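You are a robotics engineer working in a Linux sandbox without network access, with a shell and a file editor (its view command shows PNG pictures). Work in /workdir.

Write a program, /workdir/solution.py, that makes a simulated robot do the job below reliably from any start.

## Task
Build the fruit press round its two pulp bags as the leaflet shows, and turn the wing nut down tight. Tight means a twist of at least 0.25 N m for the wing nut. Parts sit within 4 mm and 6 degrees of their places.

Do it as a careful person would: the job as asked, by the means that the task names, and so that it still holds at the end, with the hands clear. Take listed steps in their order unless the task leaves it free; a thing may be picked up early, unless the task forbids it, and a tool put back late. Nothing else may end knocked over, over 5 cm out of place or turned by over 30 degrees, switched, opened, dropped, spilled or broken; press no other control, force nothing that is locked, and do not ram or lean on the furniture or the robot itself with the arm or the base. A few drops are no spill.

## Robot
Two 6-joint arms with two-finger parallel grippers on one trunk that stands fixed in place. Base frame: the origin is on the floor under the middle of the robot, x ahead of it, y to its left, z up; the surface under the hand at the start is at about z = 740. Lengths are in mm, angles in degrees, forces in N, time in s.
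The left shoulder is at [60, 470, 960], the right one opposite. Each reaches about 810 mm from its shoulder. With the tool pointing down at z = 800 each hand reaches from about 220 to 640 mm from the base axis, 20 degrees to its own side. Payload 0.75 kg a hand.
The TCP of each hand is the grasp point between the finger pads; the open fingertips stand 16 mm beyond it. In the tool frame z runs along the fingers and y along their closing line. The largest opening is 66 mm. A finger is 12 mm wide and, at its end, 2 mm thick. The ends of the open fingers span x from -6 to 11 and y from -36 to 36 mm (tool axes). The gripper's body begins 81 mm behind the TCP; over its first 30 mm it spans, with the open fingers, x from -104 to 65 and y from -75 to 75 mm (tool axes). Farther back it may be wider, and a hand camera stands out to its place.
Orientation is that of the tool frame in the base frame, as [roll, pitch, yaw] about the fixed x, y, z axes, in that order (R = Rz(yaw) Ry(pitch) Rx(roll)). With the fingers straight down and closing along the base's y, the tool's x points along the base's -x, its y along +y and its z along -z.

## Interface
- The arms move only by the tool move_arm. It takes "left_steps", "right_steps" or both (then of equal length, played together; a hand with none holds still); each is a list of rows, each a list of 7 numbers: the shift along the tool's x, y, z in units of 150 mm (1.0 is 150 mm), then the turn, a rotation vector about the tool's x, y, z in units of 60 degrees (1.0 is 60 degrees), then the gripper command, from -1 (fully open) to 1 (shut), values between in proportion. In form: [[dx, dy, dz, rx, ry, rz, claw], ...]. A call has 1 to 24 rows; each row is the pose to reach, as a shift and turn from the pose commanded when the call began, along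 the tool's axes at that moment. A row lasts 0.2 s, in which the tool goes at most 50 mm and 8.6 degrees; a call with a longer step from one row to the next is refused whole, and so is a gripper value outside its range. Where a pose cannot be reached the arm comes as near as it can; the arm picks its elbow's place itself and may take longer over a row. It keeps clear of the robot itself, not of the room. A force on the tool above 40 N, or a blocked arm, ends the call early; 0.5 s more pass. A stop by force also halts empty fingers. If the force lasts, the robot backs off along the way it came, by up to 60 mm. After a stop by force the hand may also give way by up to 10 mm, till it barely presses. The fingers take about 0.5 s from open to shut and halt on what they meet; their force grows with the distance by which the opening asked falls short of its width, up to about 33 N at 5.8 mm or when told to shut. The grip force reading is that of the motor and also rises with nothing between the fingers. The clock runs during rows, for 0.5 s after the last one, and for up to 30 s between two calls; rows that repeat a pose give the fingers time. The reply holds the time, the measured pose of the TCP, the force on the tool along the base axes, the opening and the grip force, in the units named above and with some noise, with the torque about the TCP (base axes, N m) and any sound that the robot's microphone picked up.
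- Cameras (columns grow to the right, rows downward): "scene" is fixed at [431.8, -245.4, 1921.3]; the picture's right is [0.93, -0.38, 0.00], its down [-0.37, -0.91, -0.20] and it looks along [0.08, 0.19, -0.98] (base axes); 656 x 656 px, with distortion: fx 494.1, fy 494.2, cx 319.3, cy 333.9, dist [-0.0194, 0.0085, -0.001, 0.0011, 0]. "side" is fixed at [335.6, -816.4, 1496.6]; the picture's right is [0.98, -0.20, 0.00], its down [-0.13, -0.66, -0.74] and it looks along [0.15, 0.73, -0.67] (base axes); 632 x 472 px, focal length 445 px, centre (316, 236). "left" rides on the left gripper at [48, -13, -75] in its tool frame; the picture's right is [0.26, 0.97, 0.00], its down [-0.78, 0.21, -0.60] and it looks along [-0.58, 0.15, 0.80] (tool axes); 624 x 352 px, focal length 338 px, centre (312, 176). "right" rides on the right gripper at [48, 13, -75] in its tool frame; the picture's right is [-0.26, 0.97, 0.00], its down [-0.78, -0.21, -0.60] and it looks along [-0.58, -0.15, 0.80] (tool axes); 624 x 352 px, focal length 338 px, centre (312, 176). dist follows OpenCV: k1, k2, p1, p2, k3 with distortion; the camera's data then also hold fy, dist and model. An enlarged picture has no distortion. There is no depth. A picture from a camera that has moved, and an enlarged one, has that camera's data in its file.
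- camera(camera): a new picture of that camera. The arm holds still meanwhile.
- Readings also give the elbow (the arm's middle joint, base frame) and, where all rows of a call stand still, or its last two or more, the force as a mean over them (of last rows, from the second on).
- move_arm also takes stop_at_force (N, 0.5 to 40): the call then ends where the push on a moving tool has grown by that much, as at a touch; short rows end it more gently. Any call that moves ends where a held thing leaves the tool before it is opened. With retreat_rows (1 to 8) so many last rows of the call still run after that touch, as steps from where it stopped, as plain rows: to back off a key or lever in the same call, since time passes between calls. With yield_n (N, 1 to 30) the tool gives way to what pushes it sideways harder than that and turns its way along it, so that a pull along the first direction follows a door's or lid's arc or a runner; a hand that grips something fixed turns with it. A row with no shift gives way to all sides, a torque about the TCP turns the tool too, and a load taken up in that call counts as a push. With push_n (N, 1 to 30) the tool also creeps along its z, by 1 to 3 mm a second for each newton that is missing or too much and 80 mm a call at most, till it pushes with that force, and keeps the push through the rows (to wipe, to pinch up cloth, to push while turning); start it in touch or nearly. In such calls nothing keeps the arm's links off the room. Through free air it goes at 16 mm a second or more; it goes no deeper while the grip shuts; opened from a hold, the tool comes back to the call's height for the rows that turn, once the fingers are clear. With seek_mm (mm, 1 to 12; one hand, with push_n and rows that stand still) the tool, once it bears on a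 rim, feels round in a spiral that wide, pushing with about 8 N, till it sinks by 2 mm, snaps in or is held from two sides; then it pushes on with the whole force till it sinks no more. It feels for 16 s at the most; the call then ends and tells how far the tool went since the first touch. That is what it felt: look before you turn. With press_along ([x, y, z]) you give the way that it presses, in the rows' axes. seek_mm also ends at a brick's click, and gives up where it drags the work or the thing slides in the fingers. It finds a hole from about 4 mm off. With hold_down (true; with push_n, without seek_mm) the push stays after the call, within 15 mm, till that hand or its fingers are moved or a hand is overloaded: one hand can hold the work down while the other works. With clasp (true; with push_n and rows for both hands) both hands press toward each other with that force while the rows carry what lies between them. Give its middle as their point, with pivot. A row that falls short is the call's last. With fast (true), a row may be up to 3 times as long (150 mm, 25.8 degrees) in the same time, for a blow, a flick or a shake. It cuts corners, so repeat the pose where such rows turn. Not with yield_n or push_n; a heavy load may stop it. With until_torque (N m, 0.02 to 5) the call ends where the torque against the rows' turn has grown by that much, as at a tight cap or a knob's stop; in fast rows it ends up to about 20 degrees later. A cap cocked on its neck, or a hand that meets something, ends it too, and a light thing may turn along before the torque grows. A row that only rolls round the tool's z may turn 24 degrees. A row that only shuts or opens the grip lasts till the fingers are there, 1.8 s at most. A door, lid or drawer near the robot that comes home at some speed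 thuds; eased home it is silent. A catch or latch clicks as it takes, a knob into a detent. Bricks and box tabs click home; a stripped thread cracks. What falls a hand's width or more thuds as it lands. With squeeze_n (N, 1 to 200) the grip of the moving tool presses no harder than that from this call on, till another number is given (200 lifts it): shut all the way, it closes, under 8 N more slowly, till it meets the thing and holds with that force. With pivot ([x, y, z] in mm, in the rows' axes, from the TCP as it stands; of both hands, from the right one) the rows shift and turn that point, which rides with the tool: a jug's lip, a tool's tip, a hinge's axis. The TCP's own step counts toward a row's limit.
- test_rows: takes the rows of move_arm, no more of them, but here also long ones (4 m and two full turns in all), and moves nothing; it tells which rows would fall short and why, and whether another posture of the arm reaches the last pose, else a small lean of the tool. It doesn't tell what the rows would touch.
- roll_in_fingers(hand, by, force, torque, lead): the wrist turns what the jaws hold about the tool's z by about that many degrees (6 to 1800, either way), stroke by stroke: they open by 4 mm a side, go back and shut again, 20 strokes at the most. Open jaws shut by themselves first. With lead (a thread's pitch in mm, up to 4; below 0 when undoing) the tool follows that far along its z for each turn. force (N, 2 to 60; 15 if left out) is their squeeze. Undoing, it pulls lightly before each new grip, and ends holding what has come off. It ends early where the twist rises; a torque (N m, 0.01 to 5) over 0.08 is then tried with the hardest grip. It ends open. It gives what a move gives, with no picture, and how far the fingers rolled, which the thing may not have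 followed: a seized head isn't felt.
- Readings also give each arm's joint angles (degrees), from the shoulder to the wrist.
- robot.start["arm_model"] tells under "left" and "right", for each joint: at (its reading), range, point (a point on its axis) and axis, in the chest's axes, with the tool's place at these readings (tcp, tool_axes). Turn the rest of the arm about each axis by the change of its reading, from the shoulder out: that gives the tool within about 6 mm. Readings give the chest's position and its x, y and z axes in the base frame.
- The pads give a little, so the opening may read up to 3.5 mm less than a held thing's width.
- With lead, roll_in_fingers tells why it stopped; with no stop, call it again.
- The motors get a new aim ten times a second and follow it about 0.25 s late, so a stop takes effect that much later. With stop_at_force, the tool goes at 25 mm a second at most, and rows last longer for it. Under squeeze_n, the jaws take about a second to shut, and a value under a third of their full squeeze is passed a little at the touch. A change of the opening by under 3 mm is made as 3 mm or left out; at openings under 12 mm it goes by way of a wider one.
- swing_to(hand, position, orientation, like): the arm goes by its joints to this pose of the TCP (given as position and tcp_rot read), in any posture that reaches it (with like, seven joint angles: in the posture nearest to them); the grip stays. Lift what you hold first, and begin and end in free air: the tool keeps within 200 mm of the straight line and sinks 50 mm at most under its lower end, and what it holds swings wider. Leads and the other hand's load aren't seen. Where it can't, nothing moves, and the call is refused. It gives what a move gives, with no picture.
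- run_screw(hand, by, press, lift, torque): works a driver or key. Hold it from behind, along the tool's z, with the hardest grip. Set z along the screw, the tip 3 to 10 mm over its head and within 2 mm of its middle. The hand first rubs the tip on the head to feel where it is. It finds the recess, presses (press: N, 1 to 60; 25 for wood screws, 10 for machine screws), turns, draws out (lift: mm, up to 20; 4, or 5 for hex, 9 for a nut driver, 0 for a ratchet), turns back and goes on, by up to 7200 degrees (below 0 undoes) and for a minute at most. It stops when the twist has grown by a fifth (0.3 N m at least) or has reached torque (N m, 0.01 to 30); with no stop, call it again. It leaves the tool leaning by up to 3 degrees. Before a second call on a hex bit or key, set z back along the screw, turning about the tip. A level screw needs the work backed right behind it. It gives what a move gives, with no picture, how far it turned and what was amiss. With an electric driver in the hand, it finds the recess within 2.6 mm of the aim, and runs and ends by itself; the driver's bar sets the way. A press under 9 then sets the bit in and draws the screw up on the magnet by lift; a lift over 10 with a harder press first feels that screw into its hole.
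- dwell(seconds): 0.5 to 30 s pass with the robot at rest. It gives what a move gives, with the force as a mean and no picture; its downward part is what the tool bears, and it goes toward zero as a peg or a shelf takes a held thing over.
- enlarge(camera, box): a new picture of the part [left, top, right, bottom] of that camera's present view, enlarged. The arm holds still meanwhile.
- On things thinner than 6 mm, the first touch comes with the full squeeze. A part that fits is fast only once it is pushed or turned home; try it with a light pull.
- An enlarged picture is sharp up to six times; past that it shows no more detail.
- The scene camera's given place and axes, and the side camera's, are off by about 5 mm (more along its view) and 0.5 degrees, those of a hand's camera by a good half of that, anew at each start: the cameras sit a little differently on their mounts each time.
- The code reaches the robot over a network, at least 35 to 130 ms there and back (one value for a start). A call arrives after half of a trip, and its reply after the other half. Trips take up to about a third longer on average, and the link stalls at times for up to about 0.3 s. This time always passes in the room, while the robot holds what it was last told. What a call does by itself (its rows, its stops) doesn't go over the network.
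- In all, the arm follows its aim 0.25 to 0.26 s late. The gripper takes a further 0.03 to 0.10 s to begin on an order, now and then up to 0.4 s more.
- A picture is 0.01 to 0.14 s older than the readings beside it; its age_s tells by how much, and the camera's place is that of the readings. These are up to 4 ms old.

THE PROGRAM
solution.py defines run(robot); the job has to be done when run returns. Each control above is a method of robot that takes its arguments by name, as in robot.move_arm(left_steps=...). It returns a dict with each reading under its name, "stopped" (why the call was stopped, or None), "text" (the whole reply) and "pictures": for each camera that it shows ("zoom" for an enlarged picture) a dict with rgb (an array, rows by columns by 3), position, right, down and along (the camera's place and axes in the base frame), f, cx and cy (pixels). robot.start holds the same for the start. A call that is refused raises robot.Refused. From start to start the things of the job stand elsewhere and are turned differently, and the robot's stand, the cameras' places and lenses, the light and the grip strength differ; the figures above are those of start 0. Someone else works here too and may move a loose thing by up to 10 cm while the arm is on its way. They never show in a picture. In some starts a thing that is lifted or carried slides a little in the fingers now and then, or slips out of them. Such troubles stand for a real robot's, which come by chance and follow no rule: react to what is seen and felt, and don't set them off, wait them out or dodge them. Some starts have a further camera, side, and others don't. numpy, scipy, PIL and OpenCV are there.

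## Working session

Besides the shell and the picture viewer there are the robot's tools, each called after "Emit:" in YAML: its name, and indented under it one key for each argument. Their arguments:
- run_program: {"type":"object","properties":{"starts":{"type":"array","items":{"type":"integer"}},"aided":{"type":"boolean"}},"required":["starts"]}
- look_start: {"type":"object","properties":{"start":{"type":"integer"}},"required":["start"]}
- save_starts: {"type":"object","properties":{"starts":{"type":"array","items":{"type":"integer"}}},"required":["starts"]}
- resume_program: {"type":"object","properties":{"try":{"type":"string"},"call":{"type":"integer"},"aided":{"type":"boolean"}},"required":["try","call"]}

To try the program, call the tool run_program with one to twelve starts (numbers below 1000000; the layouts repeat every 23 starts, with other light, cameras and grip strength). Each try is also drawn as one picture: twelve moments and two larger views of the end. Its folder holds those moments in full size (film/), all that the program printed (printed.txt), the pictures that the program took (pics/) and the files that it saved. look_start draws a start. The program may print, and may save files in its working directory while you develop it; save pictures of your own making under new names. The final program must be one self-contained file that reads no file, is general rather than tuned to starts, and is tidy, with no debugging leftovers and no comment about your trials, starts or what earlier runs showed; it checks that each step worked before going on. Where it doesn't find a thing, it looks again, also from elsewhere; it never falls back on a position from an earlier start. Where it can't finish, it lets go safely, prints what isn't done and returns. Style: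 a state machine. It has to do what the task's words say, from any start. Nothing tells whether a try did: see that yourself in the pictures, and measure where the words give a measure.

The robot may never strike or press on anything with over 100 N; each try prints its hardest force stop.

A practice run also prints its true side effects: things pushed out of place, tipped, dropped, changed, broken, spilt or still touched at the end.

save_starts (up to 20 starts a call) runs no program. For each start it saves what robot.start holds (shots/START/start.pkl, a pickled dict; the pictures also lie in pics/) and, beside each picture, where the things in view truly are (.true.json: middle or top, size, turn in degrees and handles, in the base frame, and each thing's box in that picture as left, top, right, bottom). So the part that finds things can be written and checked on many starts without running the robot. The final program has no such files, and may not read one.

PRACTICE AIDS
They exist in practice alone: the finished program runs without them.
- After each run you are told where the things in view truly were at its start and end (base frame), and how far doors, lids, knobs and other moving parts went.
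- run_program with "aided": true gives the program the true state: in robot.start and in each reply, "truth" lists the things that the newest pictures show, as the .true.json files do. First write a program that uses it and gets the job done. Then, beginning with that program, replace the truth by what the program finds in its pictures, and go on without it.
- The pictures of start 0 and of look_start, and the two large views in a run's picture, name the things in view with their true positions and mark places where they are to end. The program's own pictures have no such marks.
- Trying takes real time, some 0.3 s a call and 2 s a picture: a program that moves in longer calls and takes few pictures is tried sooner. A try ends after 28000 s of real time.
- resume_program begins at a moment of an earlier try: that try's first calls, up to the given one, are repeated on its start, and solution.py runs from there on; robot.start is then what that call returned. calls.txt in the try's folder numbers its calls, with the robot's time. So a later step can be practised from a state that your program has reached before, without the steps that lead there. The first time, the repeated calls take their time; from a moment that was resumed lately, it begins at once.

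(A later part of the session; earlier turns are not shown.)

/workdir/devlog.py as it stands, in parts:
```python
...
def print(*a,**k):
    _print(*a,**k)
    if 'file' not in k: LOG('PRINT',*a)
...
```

```bash
cd /workdir && cat src/80_machine.py devlog.py; cat st lg tmp/t1.py
```

```text
# ---------------------------------------------------------------- the state machine

class State(enum.Enum):
    (START, SURVEY, CHOOSE, NUDGE, PICK, EXAMINE, CARRY, HAND_OVER, PUT, LAY_DOWN, CHECK, ADJUST, CRANK, TIGHTEN,
     RECOVER, FINISH, END) = range(17)


class Builder:
    """Works through the leaflet. Each state is a method that returns the next state."""
    # How many setbacks it takes for one part, and in all, before it gives up.
    PATIENCE, ENDURANCE = 15, 60

    def __init__(self, robot):
        self.cell, self.jobs, self.tight = Cell(robot), list(LEAFLET), False
        self.plan = self.values = self.placed = self.spot = self.troubled = None
        self.surveys = self.passes = self.adjustments = self.twists = 0
        self.mishaps = self.misses = self.setbacks = self.all_setbacks = 0
        self.failures, self.flaws = [], []

    @property
    def job(self):
        return self.jobs[0].at(self.cell.press)

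    @property
    def holder(self):
        return next((arm for arm in self.cell.arms if arm.load), None)

    def run(self, state=State.START):
        while state is not State.END:
            try:
                state = getattr(self, state.name.lower())()
            except (Trouble, self.cell.robot.Refused, ArithmeticError, LookupError, ValueError, cv2.error) as trouble:
                print(f"{state.name}: {trouble}")
                self.troubled, state = state, self.set_back(State.RECOVER)

    def set_back(self, state):
        """Counts a setback; gives the state, or FINISH if there have been too many."""
        self.setbacks, self.all_setbacks = self.setbacks + 1, self.all_setbacks + 1
        return state if self.setbacks < self.PATIENCE and self.all_setbacks < self.ENDURANCE else State.FINISH

    def start(self):
        self.cell.find_press()
        return State.SURVEY

    def survey(self):
        """Looks round the spot where something went otherwise than planned, or else all over the bench."""
        spot, self.spot = self.spot, None
        self.surveys += 1
        self.cell.survey(30 * heading(137 * self.surveys) * (self.surveys > 1), spot)
        return State.CHOOSE

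    def rate_grasps(self):
        self.values = {arm: self.job.values(arm, self.cell.obstacles()) for arm in self.cell.arms}

    def choose(self):
        """Plans to take a part for the next place, or to move one so that it can be taken.
        One that lies on the press goes first; if it is stuck in the place itself, it has to stay."""
        cell, job = self.cell, self.job
        parts = [part for part in cell.loose if part.kind is job.kind]
        if not parts:
            raise Trouble(f"no {job.kind.name} is in view")
        self.rate_grasps()
        on_press = [part for part in parts if np.hypot(*part.middle[:2]) < 100 and part.middle[2] > 800]
        for some in filter(None, (on_press, parts)):
            task = cell.arms, some, job, self.values, cell.obstacles, self.failures
            self.plan = (self.misses % 3 == 2 and plan_nudging(*task)) or plan_taking(*task) or plan_nudging(*task)
            if self.plan:
                return State.NUDGE if isinstance(self.plan, Nudge) else State.PICK
            for part in on_press:
                if np.linalg.norm(part.middle - job.middle) < 15:
                    cell.loose.remove(part)
                    self.flaws.append(f"set a {part.kind.name} right")
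                    return self.build_in(part)
        raise Trouble(f"no {job.kind.name} can be taken")

    def attempt(self, skill):
        """Carries out the plan for a loose part; if that fails, the part has to be found anew."""
        part, tool = self.plan.part, self.plan.tool
        self.spot = part.middle
        try:
            return skill(self.cell, self.plan)
        except Trouble:
            self.failures.append(tool)
            self.misses, part.quality = self.misses + 1, 0.0
            raise

    def nudge(self):
        tool = self.plan.tool
        self.attempt(nudge_part)
        self.failures.append(tool)
        self.misses, self.spot = 0, self.plan.part.middle
        return self.set_back(State.SURVEY)

    def pick(self):
        self.passes = self.mishaps = self.adjustments = 0
        return State.CARRY if self.attempt(pick) else State.EXAMINE

    def examine(self):
        examine(self.cell, self.holder)
        return State.CARRY

    def carry(self):
        """Plans to put the load in its place, else to pass it to the other hand, else to lay it down."""
        arm, other, obstacles = self.holder, self.cell.other(self.holder), self.cell.obstacles()
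        self.placed = self.spot = None
        if self.mishaps >= 3:
            return State.LAY_DOWN
        hold = arm, arm.load, arm.width
        putting, passing = plan_putting(*hold, self.job, obstacles), None
        poor = not self.passes and putting and putting.score < self.values[other].max() - PASSING - 2
        if poor or (not putting and self.passes < 4):
            passing = plan_passing(*hold, other, self.values[other], obstacles)
        if not putting and not passing and self.passes < 3 and arm.load.kind.weight < LIGHT:
            passing = plan_lending(*hold, other, self.values[arm], obstacles)
        self.plan = passing or putting
        return State.HAND_OVER if passing else State.PUT if putting else State.LAY_DOWN

    def hand_over(self):
        as_planned = hand_over(self.cell, self.holder, *self.plan)
        self.passes += 1
        return State.CARRY if as_planned else State.EXAMINE

    def put(self):
        self.placed = Part(self.job.kind, self.plan.goal)
        put(self.cell, self.holder, self.job, self.plan, self.placed)
        return State.CHECK

    def lay_down(self):
        self.spot = lay_down(self.cell, self.holder).middle
        return self.set_back(State.SURVEY)

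    def check(self):
        """Measures the part that was just put; it may need shifting, or taking out again."""
        cell, seen = self.cell, inspect(self.cell, self.placed)
        level, height = misfit(seen, self.placed.pose)
        if seen.quality > CLEAR_FIT and seen.kind in SHIFTABLE and WELL < level < 3 and height < 1 and self.adjustments < 3:
            self.plan = plan_adjusting(cell.arms, seen, self.placed.pose, cell.obstacles())
            if self.plan:
                return State.ADJUST
        self.placed = None
        if seen.quality < CLEAR_FIT:
            raise Trouble(f"the {seen.kind.name} is not in its place")
        if max(level, height) < 1:
            return self.build_in(seen)
        print(f"CHECK: the {seen.kind.name} does not sit right")
        cell.loose.append(seen)
        return self.set_back(State.CHOOSE)

    def adjust(self):
        self.adjustments += 1
        self.cell.loose.append(self.plan.part)
        try:
            adjust(self.cell, self.plan, self.placed.pose)
        finally:
            self.cell.loose.remove(self.plan.part)
        return State.CHECK

    def build_in(self, part):
        self.cell.built.append(part)
        self.jobs.pop(0)
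        self.setbacks = self.misses = 0
        return State.CHOOSE if self.jobs else State.CRANK

    def crank(self):
        if thread_left(self.cell) > STROKE:
            crank_nut(self.cell)
        return State.TIGHTEN

    def tighten(self):
        """The nut is tight when, at the end of its thread, it stands still against a full twist."""
        turned, went, resisted = twist_nut(self.cell)
        self.twists += 1
        if went > 8 and self.twists < 40:
            return State.CRANK
        self.tight = went <= 8 and (resisted or turned > went + 30) and thread_left(self.cell) < 1
        return State.FINISH if self.tight else self.set_back(State.CRANK)

    def recover(self):
        """Frees the hands, and finds out what they hold."""
        cell = self.cell
        self.mishaps += 1
        reply = cell.robot.dwell(seconds=0.5)
        for arm in cell.arms:
            arm.read(reply)
            if arm.opening < 4:
                arm.hold(None)
        for arm in sorted(cell.arms, key=lambda arm: arm.load is not None):
            other = cell.other(arm)
            near = other.solids() + bodies(filter(None, (other.load and other.held, not self.holder and self.placed)))
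            if not arm.load and arm.claw == 1 and arm.opening > 4:
                arm.set_jaws(arm.opening + 2 * STAND_OFF)
            if arm.room(arm.q, cell.obstacles() + GROUND + near) < 15:
                back_off(cell, arm, [Z] if arm.load else backward(arm.tool), near)
        if self.holder:
            return State.CARRY if self.troubled is State.EXAMINE else State.EXAMINE
        if not self.jobs:
            self.jobs, self.placed = LEAFLET[-1:], cell.built.pop()
        if self.setbacks % 4 == 3:
            self.spot = None
        return State.START if cell.scene is None else State.CHECK if self.placed else State.SURVEY

    def finish(self):
        """Lets go, clears the hands, and tells what is left to do."""
        steps = [functools.partial(lay_down, self.cell, self.holder)] * (self.holder is not None)
        for step in steps + [functools.partial(self.cell.park, arm) for arm in self.cell.arms]:
            try:
                step()
            except (Trouble, self.cell.robot.Refused) as trouble:
                print(f"FINISH: {trouble}")
        left = self.flaws + [f"fit the {job.kind.name}" for job in self.jobs] + ["tighten the wing nut"] * (not self.tight)
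        print("Not done: " + ", ".join(left) if left else "The press is built and the wing nut is tight.")
        return State.END


def run(robot):
    Builder(robot).run()


# ======================================================================== development only
import pickle, time, os, traceback, sys
np.set_printoptions(precision=1, suppress=True, linewidth=250)
class D: move={}; cap=1e9; log=None; pics=0; time=0; calls=0; servo=[]; n=0; fits=[]; robot=None; states={}; real={}
def LOG(*a):
    if D.log is None: D.log=open('log.txt','w',buffering=1)
    print(f'{D.time:.0f}s c{D.calls} u{time.process_time():.0f}',*a,file=D.log)
class Spy:
    def __init__(s,r): s.r=r; s.start=r.start; s.Refused=r.Refused
    def __getattr__(s,name):
        f=getattr(s.r,name)
        def g(**k):
            if D.time>D.cap: raise Enough()
            t0=time.time()
            try: r=f(**k)
            except s.Refused as e: LOG('REFUSED',name,e); raise
            if name=='swing_to': LOG('  swing_to',np.round(k['like']),r[k['hand']+'_joint angles'])
            D.calls+=1; D.real[name]=D.real.get(name,0)+time.time()-t0; D.time=r.get('time',D.time); D.reply=r
            if name in('camera','enlarge'):
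                D.pics+=1
                for p in r['pictures'].values(): p['index']=D.pics
            else: D.move=r
            if r.get('stopped'): LOG('STOPPED',name,r['stopped'],[(r.get(h+'_moment'),r.get(h+'_contact_force')) for h in HANDS])
            return r
        return g
def wrap(owner,name,after=None,before=None):
    f=owner[name] if isinstance(owner,dict) else getattr(owner,name)
    def g(*a,**k):
        b=before(*a,**k) if before else None
        r=f(*a,**k)
        try:
            if after: after(r,b,*a,**k)
        except Exception: LOG('LOGGING',traceback.format_exc()[-300:])
        return r
    if isinstance(owner,dict): owner[name]=g
    else: setattr(owner,name,g)
_of=View.of.__func__
def _of2(cls,picture,*a,**k):
    v=_of(cls,picture,*a,**k); v.index=picture.get('index'); return v
View.of=classmethod(_of2)
def tile(view,part,guess,cover,size=300):
    d=np.linalg.norm(part.middle-view.eye); radius=np.linalg.norm(part.kind.corners,axis=1).max()+18
    k=max(size/(2*radius*view.focal/d),size/view.size[0]); c=np.clip(view.project(part.middle),np.minimum(size/2/k,view.size/2),np.maximum(view.size-size/2/k,view.size/2))
    M=np.array([[k,0,size/2-k*c[0]],[0,k,size/2-k*c[1]]])
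    im=cv2.warpAffine((255*(np.clip(view.image[...,::-1]-12,0,255)/255)**.75).astype(np.uint8),M,(size,size))
    e=part.kind.edges.at(part.pose); L=D.cell.built[0].edges
    for e,col,cv in ((e,(0,255,0),cover+part.kind.core.at(part.pose)),(L,(255,128,0),cover.grown(-1)+part.solids)):
        e=e[view.shown(e,cv)]
        for a,b in zip(view.project(e.points-.4*e.halves),view.project(e.points+.4*e.halves)):
            cv2.line(im,tuple(((M@[*a,1])*16).astype(int).tolist()),tuple(((M@[*b,1])*16).astype(int).tolist()),col,1,cv2.LINE_AA,4)
    cv2.putText(im,f'{D.n}/{getattr(view,"index","")} q{part.quality:.2f}',(3,14),0,.45,(255,255,255),1)
    return im
def _measured(r,b,cell,part,views,frame,sigmas,wide,cover,others=()):
    D.cell=cell; D.n+=1; who=sys._getframe(2).f_code.co_name
    LOG(f'  fit{D.n} {who} {part.kind.name} q{r.quality:.2f} views',[getattr(v,'index',None) for v in views],'d',twist(inv(frame)@r.pose@inv(part.pose)@frame),'at',r.middle)
    os.makedirs('fits',exist_ok=True)
    if views: cv2.imwrite(f'fits/{D.n:03d}.jpg',np.hstack([tile(v,r,part,cover) for v in views]),[1,88])
    D.fits.append(dict(n=D.n,who=who,kind=part.kind.name,guess=part.pose,pose=r.pose,q=r.quality,frame=frame,sigmas=sigmas,wide=wide,cover=(cover.planes.astype(np.float32),cover.corners.astype(np.float32)) if who!='close_in' else None,built=[(p.kind.name,p.pose) for p in cell.built],
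        views=[dict(index=getattr(v,'index',None),T=v.T,doubt=v.doubt,q=getattr(v,'q',None),opening=getattr(v,'opening',None),cover=(v.cover.planes.astype(np.float32),v.cover.corners.astype(np.float32))) for v in views],arms=[(a.q,a.opening,a.tool) for a in cell.arms]))
wrap(Cell,'measure',_measured)
_refine=locate_camera
def _located(r,T0,view,*a):
    LOG(f'    cam {getattr(view,"index","top")}',*((f'q{r.quality:.2f} n{r.count}',r.d[:3],r.d[3:].round(2).tolist()) if r else ['none']))
wrap(globals(),'locate_camera',_located)
def _zoomed(r,T0,cell,*a):
    if np.abs(T0-cell.press).max()>1e-6: LOG('    PRESS MOVED to',twist(cell.press)[[0,1,5]])
wrap(Cell,'press_zoom',_zoomed,lambda cell,*a:cell.press.copy())
_solve=Fit.solve
def _solve2(f,*a,**k):
    r=_solve(f,*a,**k)
    if f.edges is BASE.edges: LOG(f'    pan q{f.quality:.2f} n{f.count}',f.d[[0,1,5]])
    return r
Fit.solve=_solve2
def _glided(r,q0,arm,*tools,**k):
    want=arm.joints(tools[-1],arm.q); aim=joints_near(arm.hand,arm.q,arm.aim)
    D.servo.append(dict(hand=arm.hand,q0=q0,want=want,aim=aim,q=arm.q,weight=arm.slack.weight,kind=arm.load and arm.load.kind.name,free=k.get('free',True),legs=len(tools),time=D.time,state=arm.slack.state.copy(),force=D.move[arm.hand+'_contact_force'],op='glide'))
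    foot=PAD if not arm.load else apply(arm.load.pose,arm.load.kind.corners)[np.argsort(apply(arm.held.pose,arm.load.kind.corners)[:,2])[:len(arm.load.kind.corners)//2]].mean(0)
    LOG(f'  glide {arm.hand[0]}{"" if k.get("free",True) else "*"} {np.linalg.norm(arm.tool[:3,3]-arm.calibration.tool(q0)[:3,3]):.0f}mm miss',arm.miss(tools[-1],foot),'F',np.round(D.move[arm.hand+'_contact_force']),*(['M',D.move[arm.hand+'_moment']] if 'until_torque' in k else []),f'open {arm.opening}')
wrap(Arm,'glide',_glided,lambda arm,*a,**k:arm.q.copy())
def _swung(r,q0,arm,*stops):
    q=stops[-1]
    D.servo.append(dict(hand=arm.hand,q0=q0,want=q,aim=joints_near(arm.hand,arm.q,arm.aim),q=arm.q,weight=arm.slack.weight,kind=arm.load and arm.load.kind.name,free=True,time=D.time,op='swing'))
    LOG(f'  swing {arm.hand[0]}',q.round().astype(int),len(stops),'err',arm.q-q)
wrap(Arm,'swing',_swung,lambda arm,*a:arm.q.copy())
wrap(Arm,'set_jaws',lambda r,b,arm,o,*a,**k:LOG(f'  jaws {arm.hand[0]} {o:.0f} -> {arm.opening} force',D.move.get(arm.hand+'_finger_force')))
def _surveyed(r,b,cell,*a):
    LOG('survey',' '.join(f'{p.kind.name[:3]}{p.middle.round().astype(int).tolist()}q{p.quality*100:.0f}'.replace(', ',',') for p in cell.loose))
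    for a in cell.arms: LOG('cal',a.hand,a.calibration.values[6:12],a.calibration.values[16:])
wrap(Cell,'survey',_surveyed)
def _finder(r,b,f,top,views,parts):
    D.finder=f
wrap(Finder,'__init__',_finder)
def _top(r,b,cell,*a):
    f=D.finder; im=(255*(np.clip(f.top.image[...,::-1]-12,0,255)/255)**.8).astype(np.uint8)
    for p in f.parts:
        e=p.kind.edges.at(p.pose); e=e[f.top.shown(e,p.kind.core.at(p.pose))]
        cv2.polylines(im,f.top.project(e.points[:,None]+e.halves[:,None]*[[.5],[-.5]]).round().astype(np.int32),False,(0,255,0),1)
    cv2.imwrite(f'survey{D.pics}.jpg',cv2.rotate(im,cv2.ROTATE_90_COUNTERCLOCKWISE))
    pickle.dump(dict(scene=cell.scene,pics=D.pics,built=[(p.kind.name,p.pose) for p in cell.built],loose=[(p.kind.name,p.pose,p.quality) for p in cell.loose],views=[dict(index=v.index,T=v.T,doubt=v.doubt,cover=(v.cover.planes,v.cover.corners)) for v in f.views[1:]]),open(f'survey{D.pics}.pkl','wb')); D.finder=None
wrap(Cell,'survey',_top)
wrap(globals(),'look_at_nut',lambda r,b,cell,t:LOG(f'NUT asked {t:.0f} went {r:.0f} z {cell.built[-1].middle[2]:.2f} yaw {azimuth(cell.built[-1].pose[:,0]):.0f} gap {thread_left(cell):.2f}'))
wrap(globals(),'plan_twisting',lambda r,b,*a:LOG('TWIST',r[0].hand,'dir',r[1][:3,2],'x',r[1][:3,0],'q',r[2].q[0].round(),'angle',r[3]))
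wrap(globals(),'plan_cranking',lambda r,b,*a:LOG('CRANK',r[0].hand,r[1],r[2].round()))
wrap(globals(),'twist_nut',lambda r,b,*a:LOG('TWISTED hand %.0f nut %.0f resisted %s'%r))
def _seated(r,T0,arm,T):
    who=sys._getframe(2).f_code.co_name
    if who=='examine': LOG('  EXAMINED moved',twist(shift(-PAD)@arm.load.pose@inv(T0)@shift(PAD)),'pad',apply(inv(arm.load.pose),PAD[None])[0])
wrap(globals(),'seat',_seated,lambda arm,T:arm.load.pose.copy())
def _examined(r,b,cell,arm):
    D.n+=1; os.makedirs('fits',exist_ok=True); cv2.imwrite(f'fits/{D.n:03d}.jpg',np.hstack([tile(v,arm.held,arm.held,Solids()) for v in D.lv[-4:]]),[1,88]); LOG(f'  fit{D.n} examine')
D.lv=[]
wrap(globals(),'load_views',lambda r,b,*a:setattr(D,'lv',D.lv[-2:]+r))
wrap(globals(),'examine',_examined)
wrap(globals(),'standing_out',lambda r,b,*a:LOG('  STANDING OUT',azimuth(np.array(r[:3])).round()))
wrap(globals(),'inspect',lambda r,b,cell,part:LOG('  MISFIT',r.kind.name,np.round(misfit(r,part.pose),2).tolist(),twist(shift(-part.middle)@r.pose@pose(part.pose[:3,:3].T))))
class Enough(BaseException): pass
def describe(p):
    if isinstance(p,tuple): return 'pass '+describe(p[1])
    if isinstance(p,Nudge): return f'nudge {"TIP " if p.opening else ""}{p.part.kind.name}{p.part.middle.round()} {p.arm.hand} tip{apply(p.tool,FINGERTIP[None])[0].round()} dir{p.tool[:3,2].round(2).tolist()} stroke{p.shifts[-1].round()} to{p.outcome[:3,3].round()} score {p.score:.1f}'
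    if isinstance(p,Taking): return f'take {p.part.kind.name}{p.part.middle.round()} {p.arm.hand} w{p.width:.0f} pad{apply(p.grasp,PAD[None])[0].round()} dir{p.tool[:3,2].round(2).tolist()} q{p.q.round()} way{p.way.shifts[1].round()} then {p.taker and p.taker.hand} score {p.score:.1f} skew {np.linalg.norm(twist(inv(p.grasp)@p.approach)[3:]):.0f}'
    if isinstance(p,Putting): return f'put {p.goal[:3,3].round()} drop {p.drop} q{p.way_in.q[0].round()} in{p.way_in.shifts.round().tolist()} back{p.way_back.shifts[1].round()} score {p.score:.1f}'
    return str(p)
def snapshot(b):
    c=b.cell; P=lambda ps:[(p.kind.name,p.pose,p.quality) for p in ps]
    return dict(calls=D.calls,left=len(b.jobs),loose=P(c.loose),built=P(c.built),scene=c.scene,close_up=c.close_up,whole={k:(v[:,:,:0] if k=='rgb' else v) for k,v in c.robot.start['pictures']['scene'].items()},
        arms=[dict(aim=a.aim,q=a.q,claw=a.claw,opening=a.opening,width=a.width,cal=dict(a.calibration.__dict__),slack={k:np.copy(v) for k,v in a.slack.__dict__.items() if k!='hand'},load=a.load and P([a.load])[0]) for a in c.arms])
for _s in State:
    if _s is not State.END:
        def _before(b,_s=_s):
            D.cell=b.cell; LOG(_s.name,b.jobs and b.job.kind.name,describe(b.plan) if _s.name in('PICK','HAND_OVER','PUT','NUDGE','ADJUST') else '')
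            if b.cell.scene is not None: D.states[D.calls,_s.name]=snapshot(b)
        def _state(b,f=getattr(Builder,_s.name.lower()),before=_before):
            try: before(b)
            except Exception: LOG('LOGGING',traceback.format_exc()[-300:])
            try: return f(b)
            except Trouble as e:
                if 'sent' in str(e) or 'reach' in str(e): LOG('  q',[a.q.round() for a in b.cell.arms],[f.name for f in traceback.extract_tb(e.__traceback__)])
                raise
            except Exception: LOG(traceback.format_exc()); raise
        setattr(Builder,_s.name.lower(),_state)
_print=print
def print(*a,**k):
    _print(*a,**k)
    if 'file' not in k: LOG('PRINT',*a)
def main(builder): builder.run()
def resume_from(robot): return None
def run(robot):
    try:
        spy=Spy(robot); src=resume_from(robot)
        if src:
            folder,call=src[:2]; folder='/workdir/runs/'+folder; D.time=robot.start.get('time',0)
            spy.start=pickle.load(open(folder+'/start.pkl' if os.path.exists(folder+'/start.pkl') else '/workdir/shots/%s/start.pkl'%folder.split('start')[1],'rb'))
        pickle.dump({k:v for k,v in spy.start.items() if k!='truth'},open('start.pkl','wb'))
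        b=Builder(spy)
        if src:
            S=pickle.load(open(folder+'/states.pkl','rb')); key=[k for k in S if k[0]==call][-1]; restore(b,S[key]); b.jobs=b.jobs[len(b.jobs)-S[key]['left']:]; D.calls=call; D.state=State[key[1]]; b.jobs and b.rate_grasps()
        main(b)
    except Enough: _print('cut off'); LOG('cut off')
    except Exception: LOG(traceback.format_exc()); _print(traceback.format_exc()[-600:])
    finally:
        pickle.dump(dict(servo=D.servo,fits=D.fits),open('data.pkl','wb')); pickle.dump(D.states,open('states.pkl','wb'))
        _print(f'time {D.time:.0f} calls {D.calls} pics {D.pics} cpu {time.process_time():.0f}'); LOG({k:round(v) for k,v in D.real.items()})
KIND={k.name:k for k in KINDS+(BASE,)}
def restore(b,s):
    c=b.cell; P=lambda ps:[Part(KIND[n],np.array(T),q) for n,T,q in ps]
    c.loose,c.built,c.scene=P(s['loose']),P(s['built']),s['scene']; c.close_up=s['close_up']; c.stands=RACK_SOLID+FURNITURE+TRUNK.at(s['arms'][0]['cal']['base'])
    for a,t in zip(c.arms,s['arms']):
        a.aim,a.q,a.claw,a.opening,a.width=t['aim'],t['q'],t['claw'],t['opening'],t['width']; a.calibration.__dict__.update(t['cal']); a.slack.__dict__.update(t['slack']); a.slack.weight=float(a.slack.weight)
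        a.load=t['load'] and P([t['load']])[0]
#!/bin/bash
# st run start [from to]: states and troubles only
./lg $1 $2 ${3:-0} ${4:-99999} | grep -E "^[0-9]+s c[0-9]+ (PICK|NUDGE|ADJUST|EXAMINE|HAND_OVER|PUT|LAY_DOWN|PRINT|SURVEY|STOPPED|REFUSED|CRANK |TWIST )" | sed -E 's/ (stave|bag|hoop|board|block|plate|nut|sleeve) (take|put|pass take|nudge)//; s/ way\[[^]]*\]//; s/ in\[\[.*score/ score/; s/; the commanded.*//; s/move_arm stopped in //' | cut -c1-${W:-150}
#!/bin/bash
# lg run start from to : compact log
awk -v a=${3:-0} -v b=${4:-99999} '{c=substr($2,2)+0; if(c>=a&&c<=b) print}' /workdir/runs/$(printf %03d $1)_start$2/log.txt | sed -E 's/ u[0-9]+ +/ /; s/\[ +/[/g; s/ +/ /g; s/\. / /g; s/\.\]/]/g; s/, /,/g' | cut -c1-${W:-230}
import sys; sys.path.insert(0,'/workdir/tmp')
from p4 import *
def go(l):
    out=''; arms,loose,stands=setup(l); built=[Part(BASE,np.eye(4))]+[Part(j.kind,j.goals[0]) for j in LEAFLET[:12]]
    loose=[p for p in loose if p.kind not in (STAVE,SLEEVE,HOOP)]
    sur=lambda but:stands+bodies(p for p in loose+built if p is not but); job=LEAFLET[12]; V={a:job.values(a,sur(None)) for a in arms}
    for p in [p for p in loose if fallen(p)]:
        out+=f'{l} {p.kind.name}{p.middle.round()} ax{p.pose[:3,2].round(1)} up{p.pose[2,0]:.1f}'; t=time.process_time()
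        for i in range(5):
            tk=plan_taking(arms,[p],job,V,sur,[])
            if tk: out+=f' -> take {tk.score:.0f}'; break
            n=plan_nudging(arms,[p],job,V,sur,[])
            if not n: out+=' NONE'; break
            out+=f'\n   {"TIP" if n.opening else "slide"} {n.arm.hand[0]} tip{apply(n.tool,FINGERTIP[None])[0].round()} dir{n.tool[:3,2].round(1)} x{n.tool[2,0]:.1f} q{n.q.round()} stroke{n.shifts[-1].round()} to {n.outcome[:3,3].round()} ax{n.outcome[:3,2].round(1)} sc {n.score:.1f}'; p.pose=n.outcome
        out+=f' {time.process_time()-t:.0f}s\n'
    return out.replace('  ',' ').replace('. ',' ').replace('.]',']')
if __name__=='__main__':
    from multiprocessing import Pool
    for o in Pool(2).imap(go,list(map(int,sys.argv[1:])) or range(23)): print(o,end='')
```

```bash
cd /workdir && cat tmp/p4.py | head -40; cat src/25_parts.py | sed -n 1,151p | grep -n "BAG\|def \|class " ; ./py tmp/t1.py 9 10 1
```

```text
import sys; sys.path.insert(0,'/workdir/tmp')
from p1 import *
import lib, collections
def case(l,f):
    arms,_,stands=setup(l); _,nb,loose,i=f; loose=[Part(K[n],T) for n,T in loose]; built=[Part(BASE,np.eye(4))]+[Part(j.kind,j.goals[0]) for j in LEAFLET[:nb-1]]
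    return arms,loose,loose[i],LEAFLET[nb-1],(lambda but:stands+bodies(p for p in loose+built if p is not but))
def diag(l):
    out=''
    for f in pickle.load(open(f'/workdir/tmp/fails{l}.pkl','rb')):
        arms,loose,p,job,sur=case(l,f); ob=sur(p); c=collections.Counter()
        for a in arms:
            if np.linalg.norm(p.middle-a.shoulder)>830: continue
            for st in SQUARE+ASKEW:
                s,tools,sq,op,q=pick_options(a,p,ob,*st); c['opts']+=np.isfinite(s).sum()
                for i in ranked(s,3):
                    t=Taking(a,p,inv(p.pose)@tools[i],sq[i],op[i],Grasps.of(p.kind).widths[i],q[i],0)
                    c['noway' if not way_out(a,t.tool,t.q,t.opening,ob+p.solids,backward(t.tool)) else 'nosight' if not t.find_way(ob) else 'nolift' if not way_out(a,t.tool,t.q,t.width,ob,[Z],Part(p.kind,inv(t.approach))) else 'ok']+=1
        out+=f'{l} {p.kind.name}{p.middle.round()} {dict(c)}\n'.replace('np.int64','')
    return out
if __name__=='__main__':
    from multiprocessing import Pool
    for o in Pool(2).imap(diag,list(map(int,sys.argv[1:])) or range(23)): print(o,end='')
5:class Kind:
14:    def __init__(self, name, count, shape, weight, tint, rests, twins, pinches, lean=10, contrast=1.0):
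27:    def resting(self, up):
32:    def matches(self, view, points):
38:class Part:
39:    def __init__(self, kind, T, quality=1.0):
43:    def solids(self):
47:    def core(self):
51:    def edges(self):
55:    def middle(self):
59:    def points(self):
63:def bodies(parts):
67:def spins(count, *flips):
73:def plain(outline, height, rounding):
79:def bore(radius, low, high, count=12):
83:def base_shape():
97:def sleeve_shape():
101:def hoop_shape():
106:def plate_shape():
111:def nut_shape():
119:def across_segment(radius, cut, zs):
138:BAG = Kind("bag", 2, plain(segment(50.9, 11.9), 86, (0.7, 3.4, 5.6)), 0.15, PULP, [Z, X, -X, (-1, 0.2, 0), (-1, 0.45, 0)], spins(1, X),
151:KINDS = (HOOP, BAG, NUT, PLATE, BOARD, BLOCK, SLEEVE, STAVE)
9 bag[ 152 -135 762] ax[ 0.5 0.8 -0 ] up-0.9
  TIP r tip[ 141 -152 792] dir[ 0.3 0.4 -0.8] x0.5 q[ 21 60 49 22 48 131] stroke[-47 -74 -18] to [ 120 -185 783] ax[0 0 1] sc -18.4 -> take 8 2s
10 bag[ 31 -494 761] ax[ 0.1 1 -0.1] up-1.0
  slide r tip[ 33 -444 756] dir[ 0.1 -0.6 -0.8] x-0.0 q[ 14 48 79 -39 65 29] stroke[-18 -24 -0] to [ 20 -517 761] ax[-0.1 1 -0.1] sc 4.0
  TIP r tip[ 18 -495 789] dir[ 0 -0.5 -0.8] x-0.5 q[ 8 39 89 -38 59 113] stroke[ -8 88 -18] to [ 15 -460 778] ax[-0 0 -1] sc 4.7 -> take 13 3s
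1 bag[ -30 -477 762] ax[ 0.7 -0.7 0.1] up-1.0
  slide r tip[ -84 -461 764] dir[ 0.1 -0.6 -0.8] x0.6 q[ 22 39 99 -45 59 -51] stroke[ 13 -54 -0] to [ -17 -507 762] ax[ 1 -0.3 0.1] sc 3.4
  TIP r tip[ -39 -501 790] dir[ 0.7 -0.2 -0.7] x0.7 q[  9  29 127 -137  28 -22] stroke[-84 26 -18] to [ -72 -490 779] ax[ 0 -0 1] sc 2.9 -> take 5 3s
```

```bash
cd /workdir && python -c "
from PIL import Image
ims=[Image.open(f'tmp/top{l}.png') for l in (1,9,10)]
print([i.size for i in ims])
w,h=ims[0].size
s=1100/w if w>h else 1100/h
ims=[i if w>h else i.rotate(90,expand=True) for i in ims]
ims=[i.resize((int(i.size[0]*s),int(i.size[1]*s))) for i in ims]
o=Image.new('RGB',(ims[0].size[0],sum(i.size[1] for i in ims)))
y=0
for i in ims: o.paste(i,(0,y)); y+=i.size[1]
o.save('tmp/a.png')"
```

```text
[(1220, 600), (1220, 600), (1220, 600)]
```

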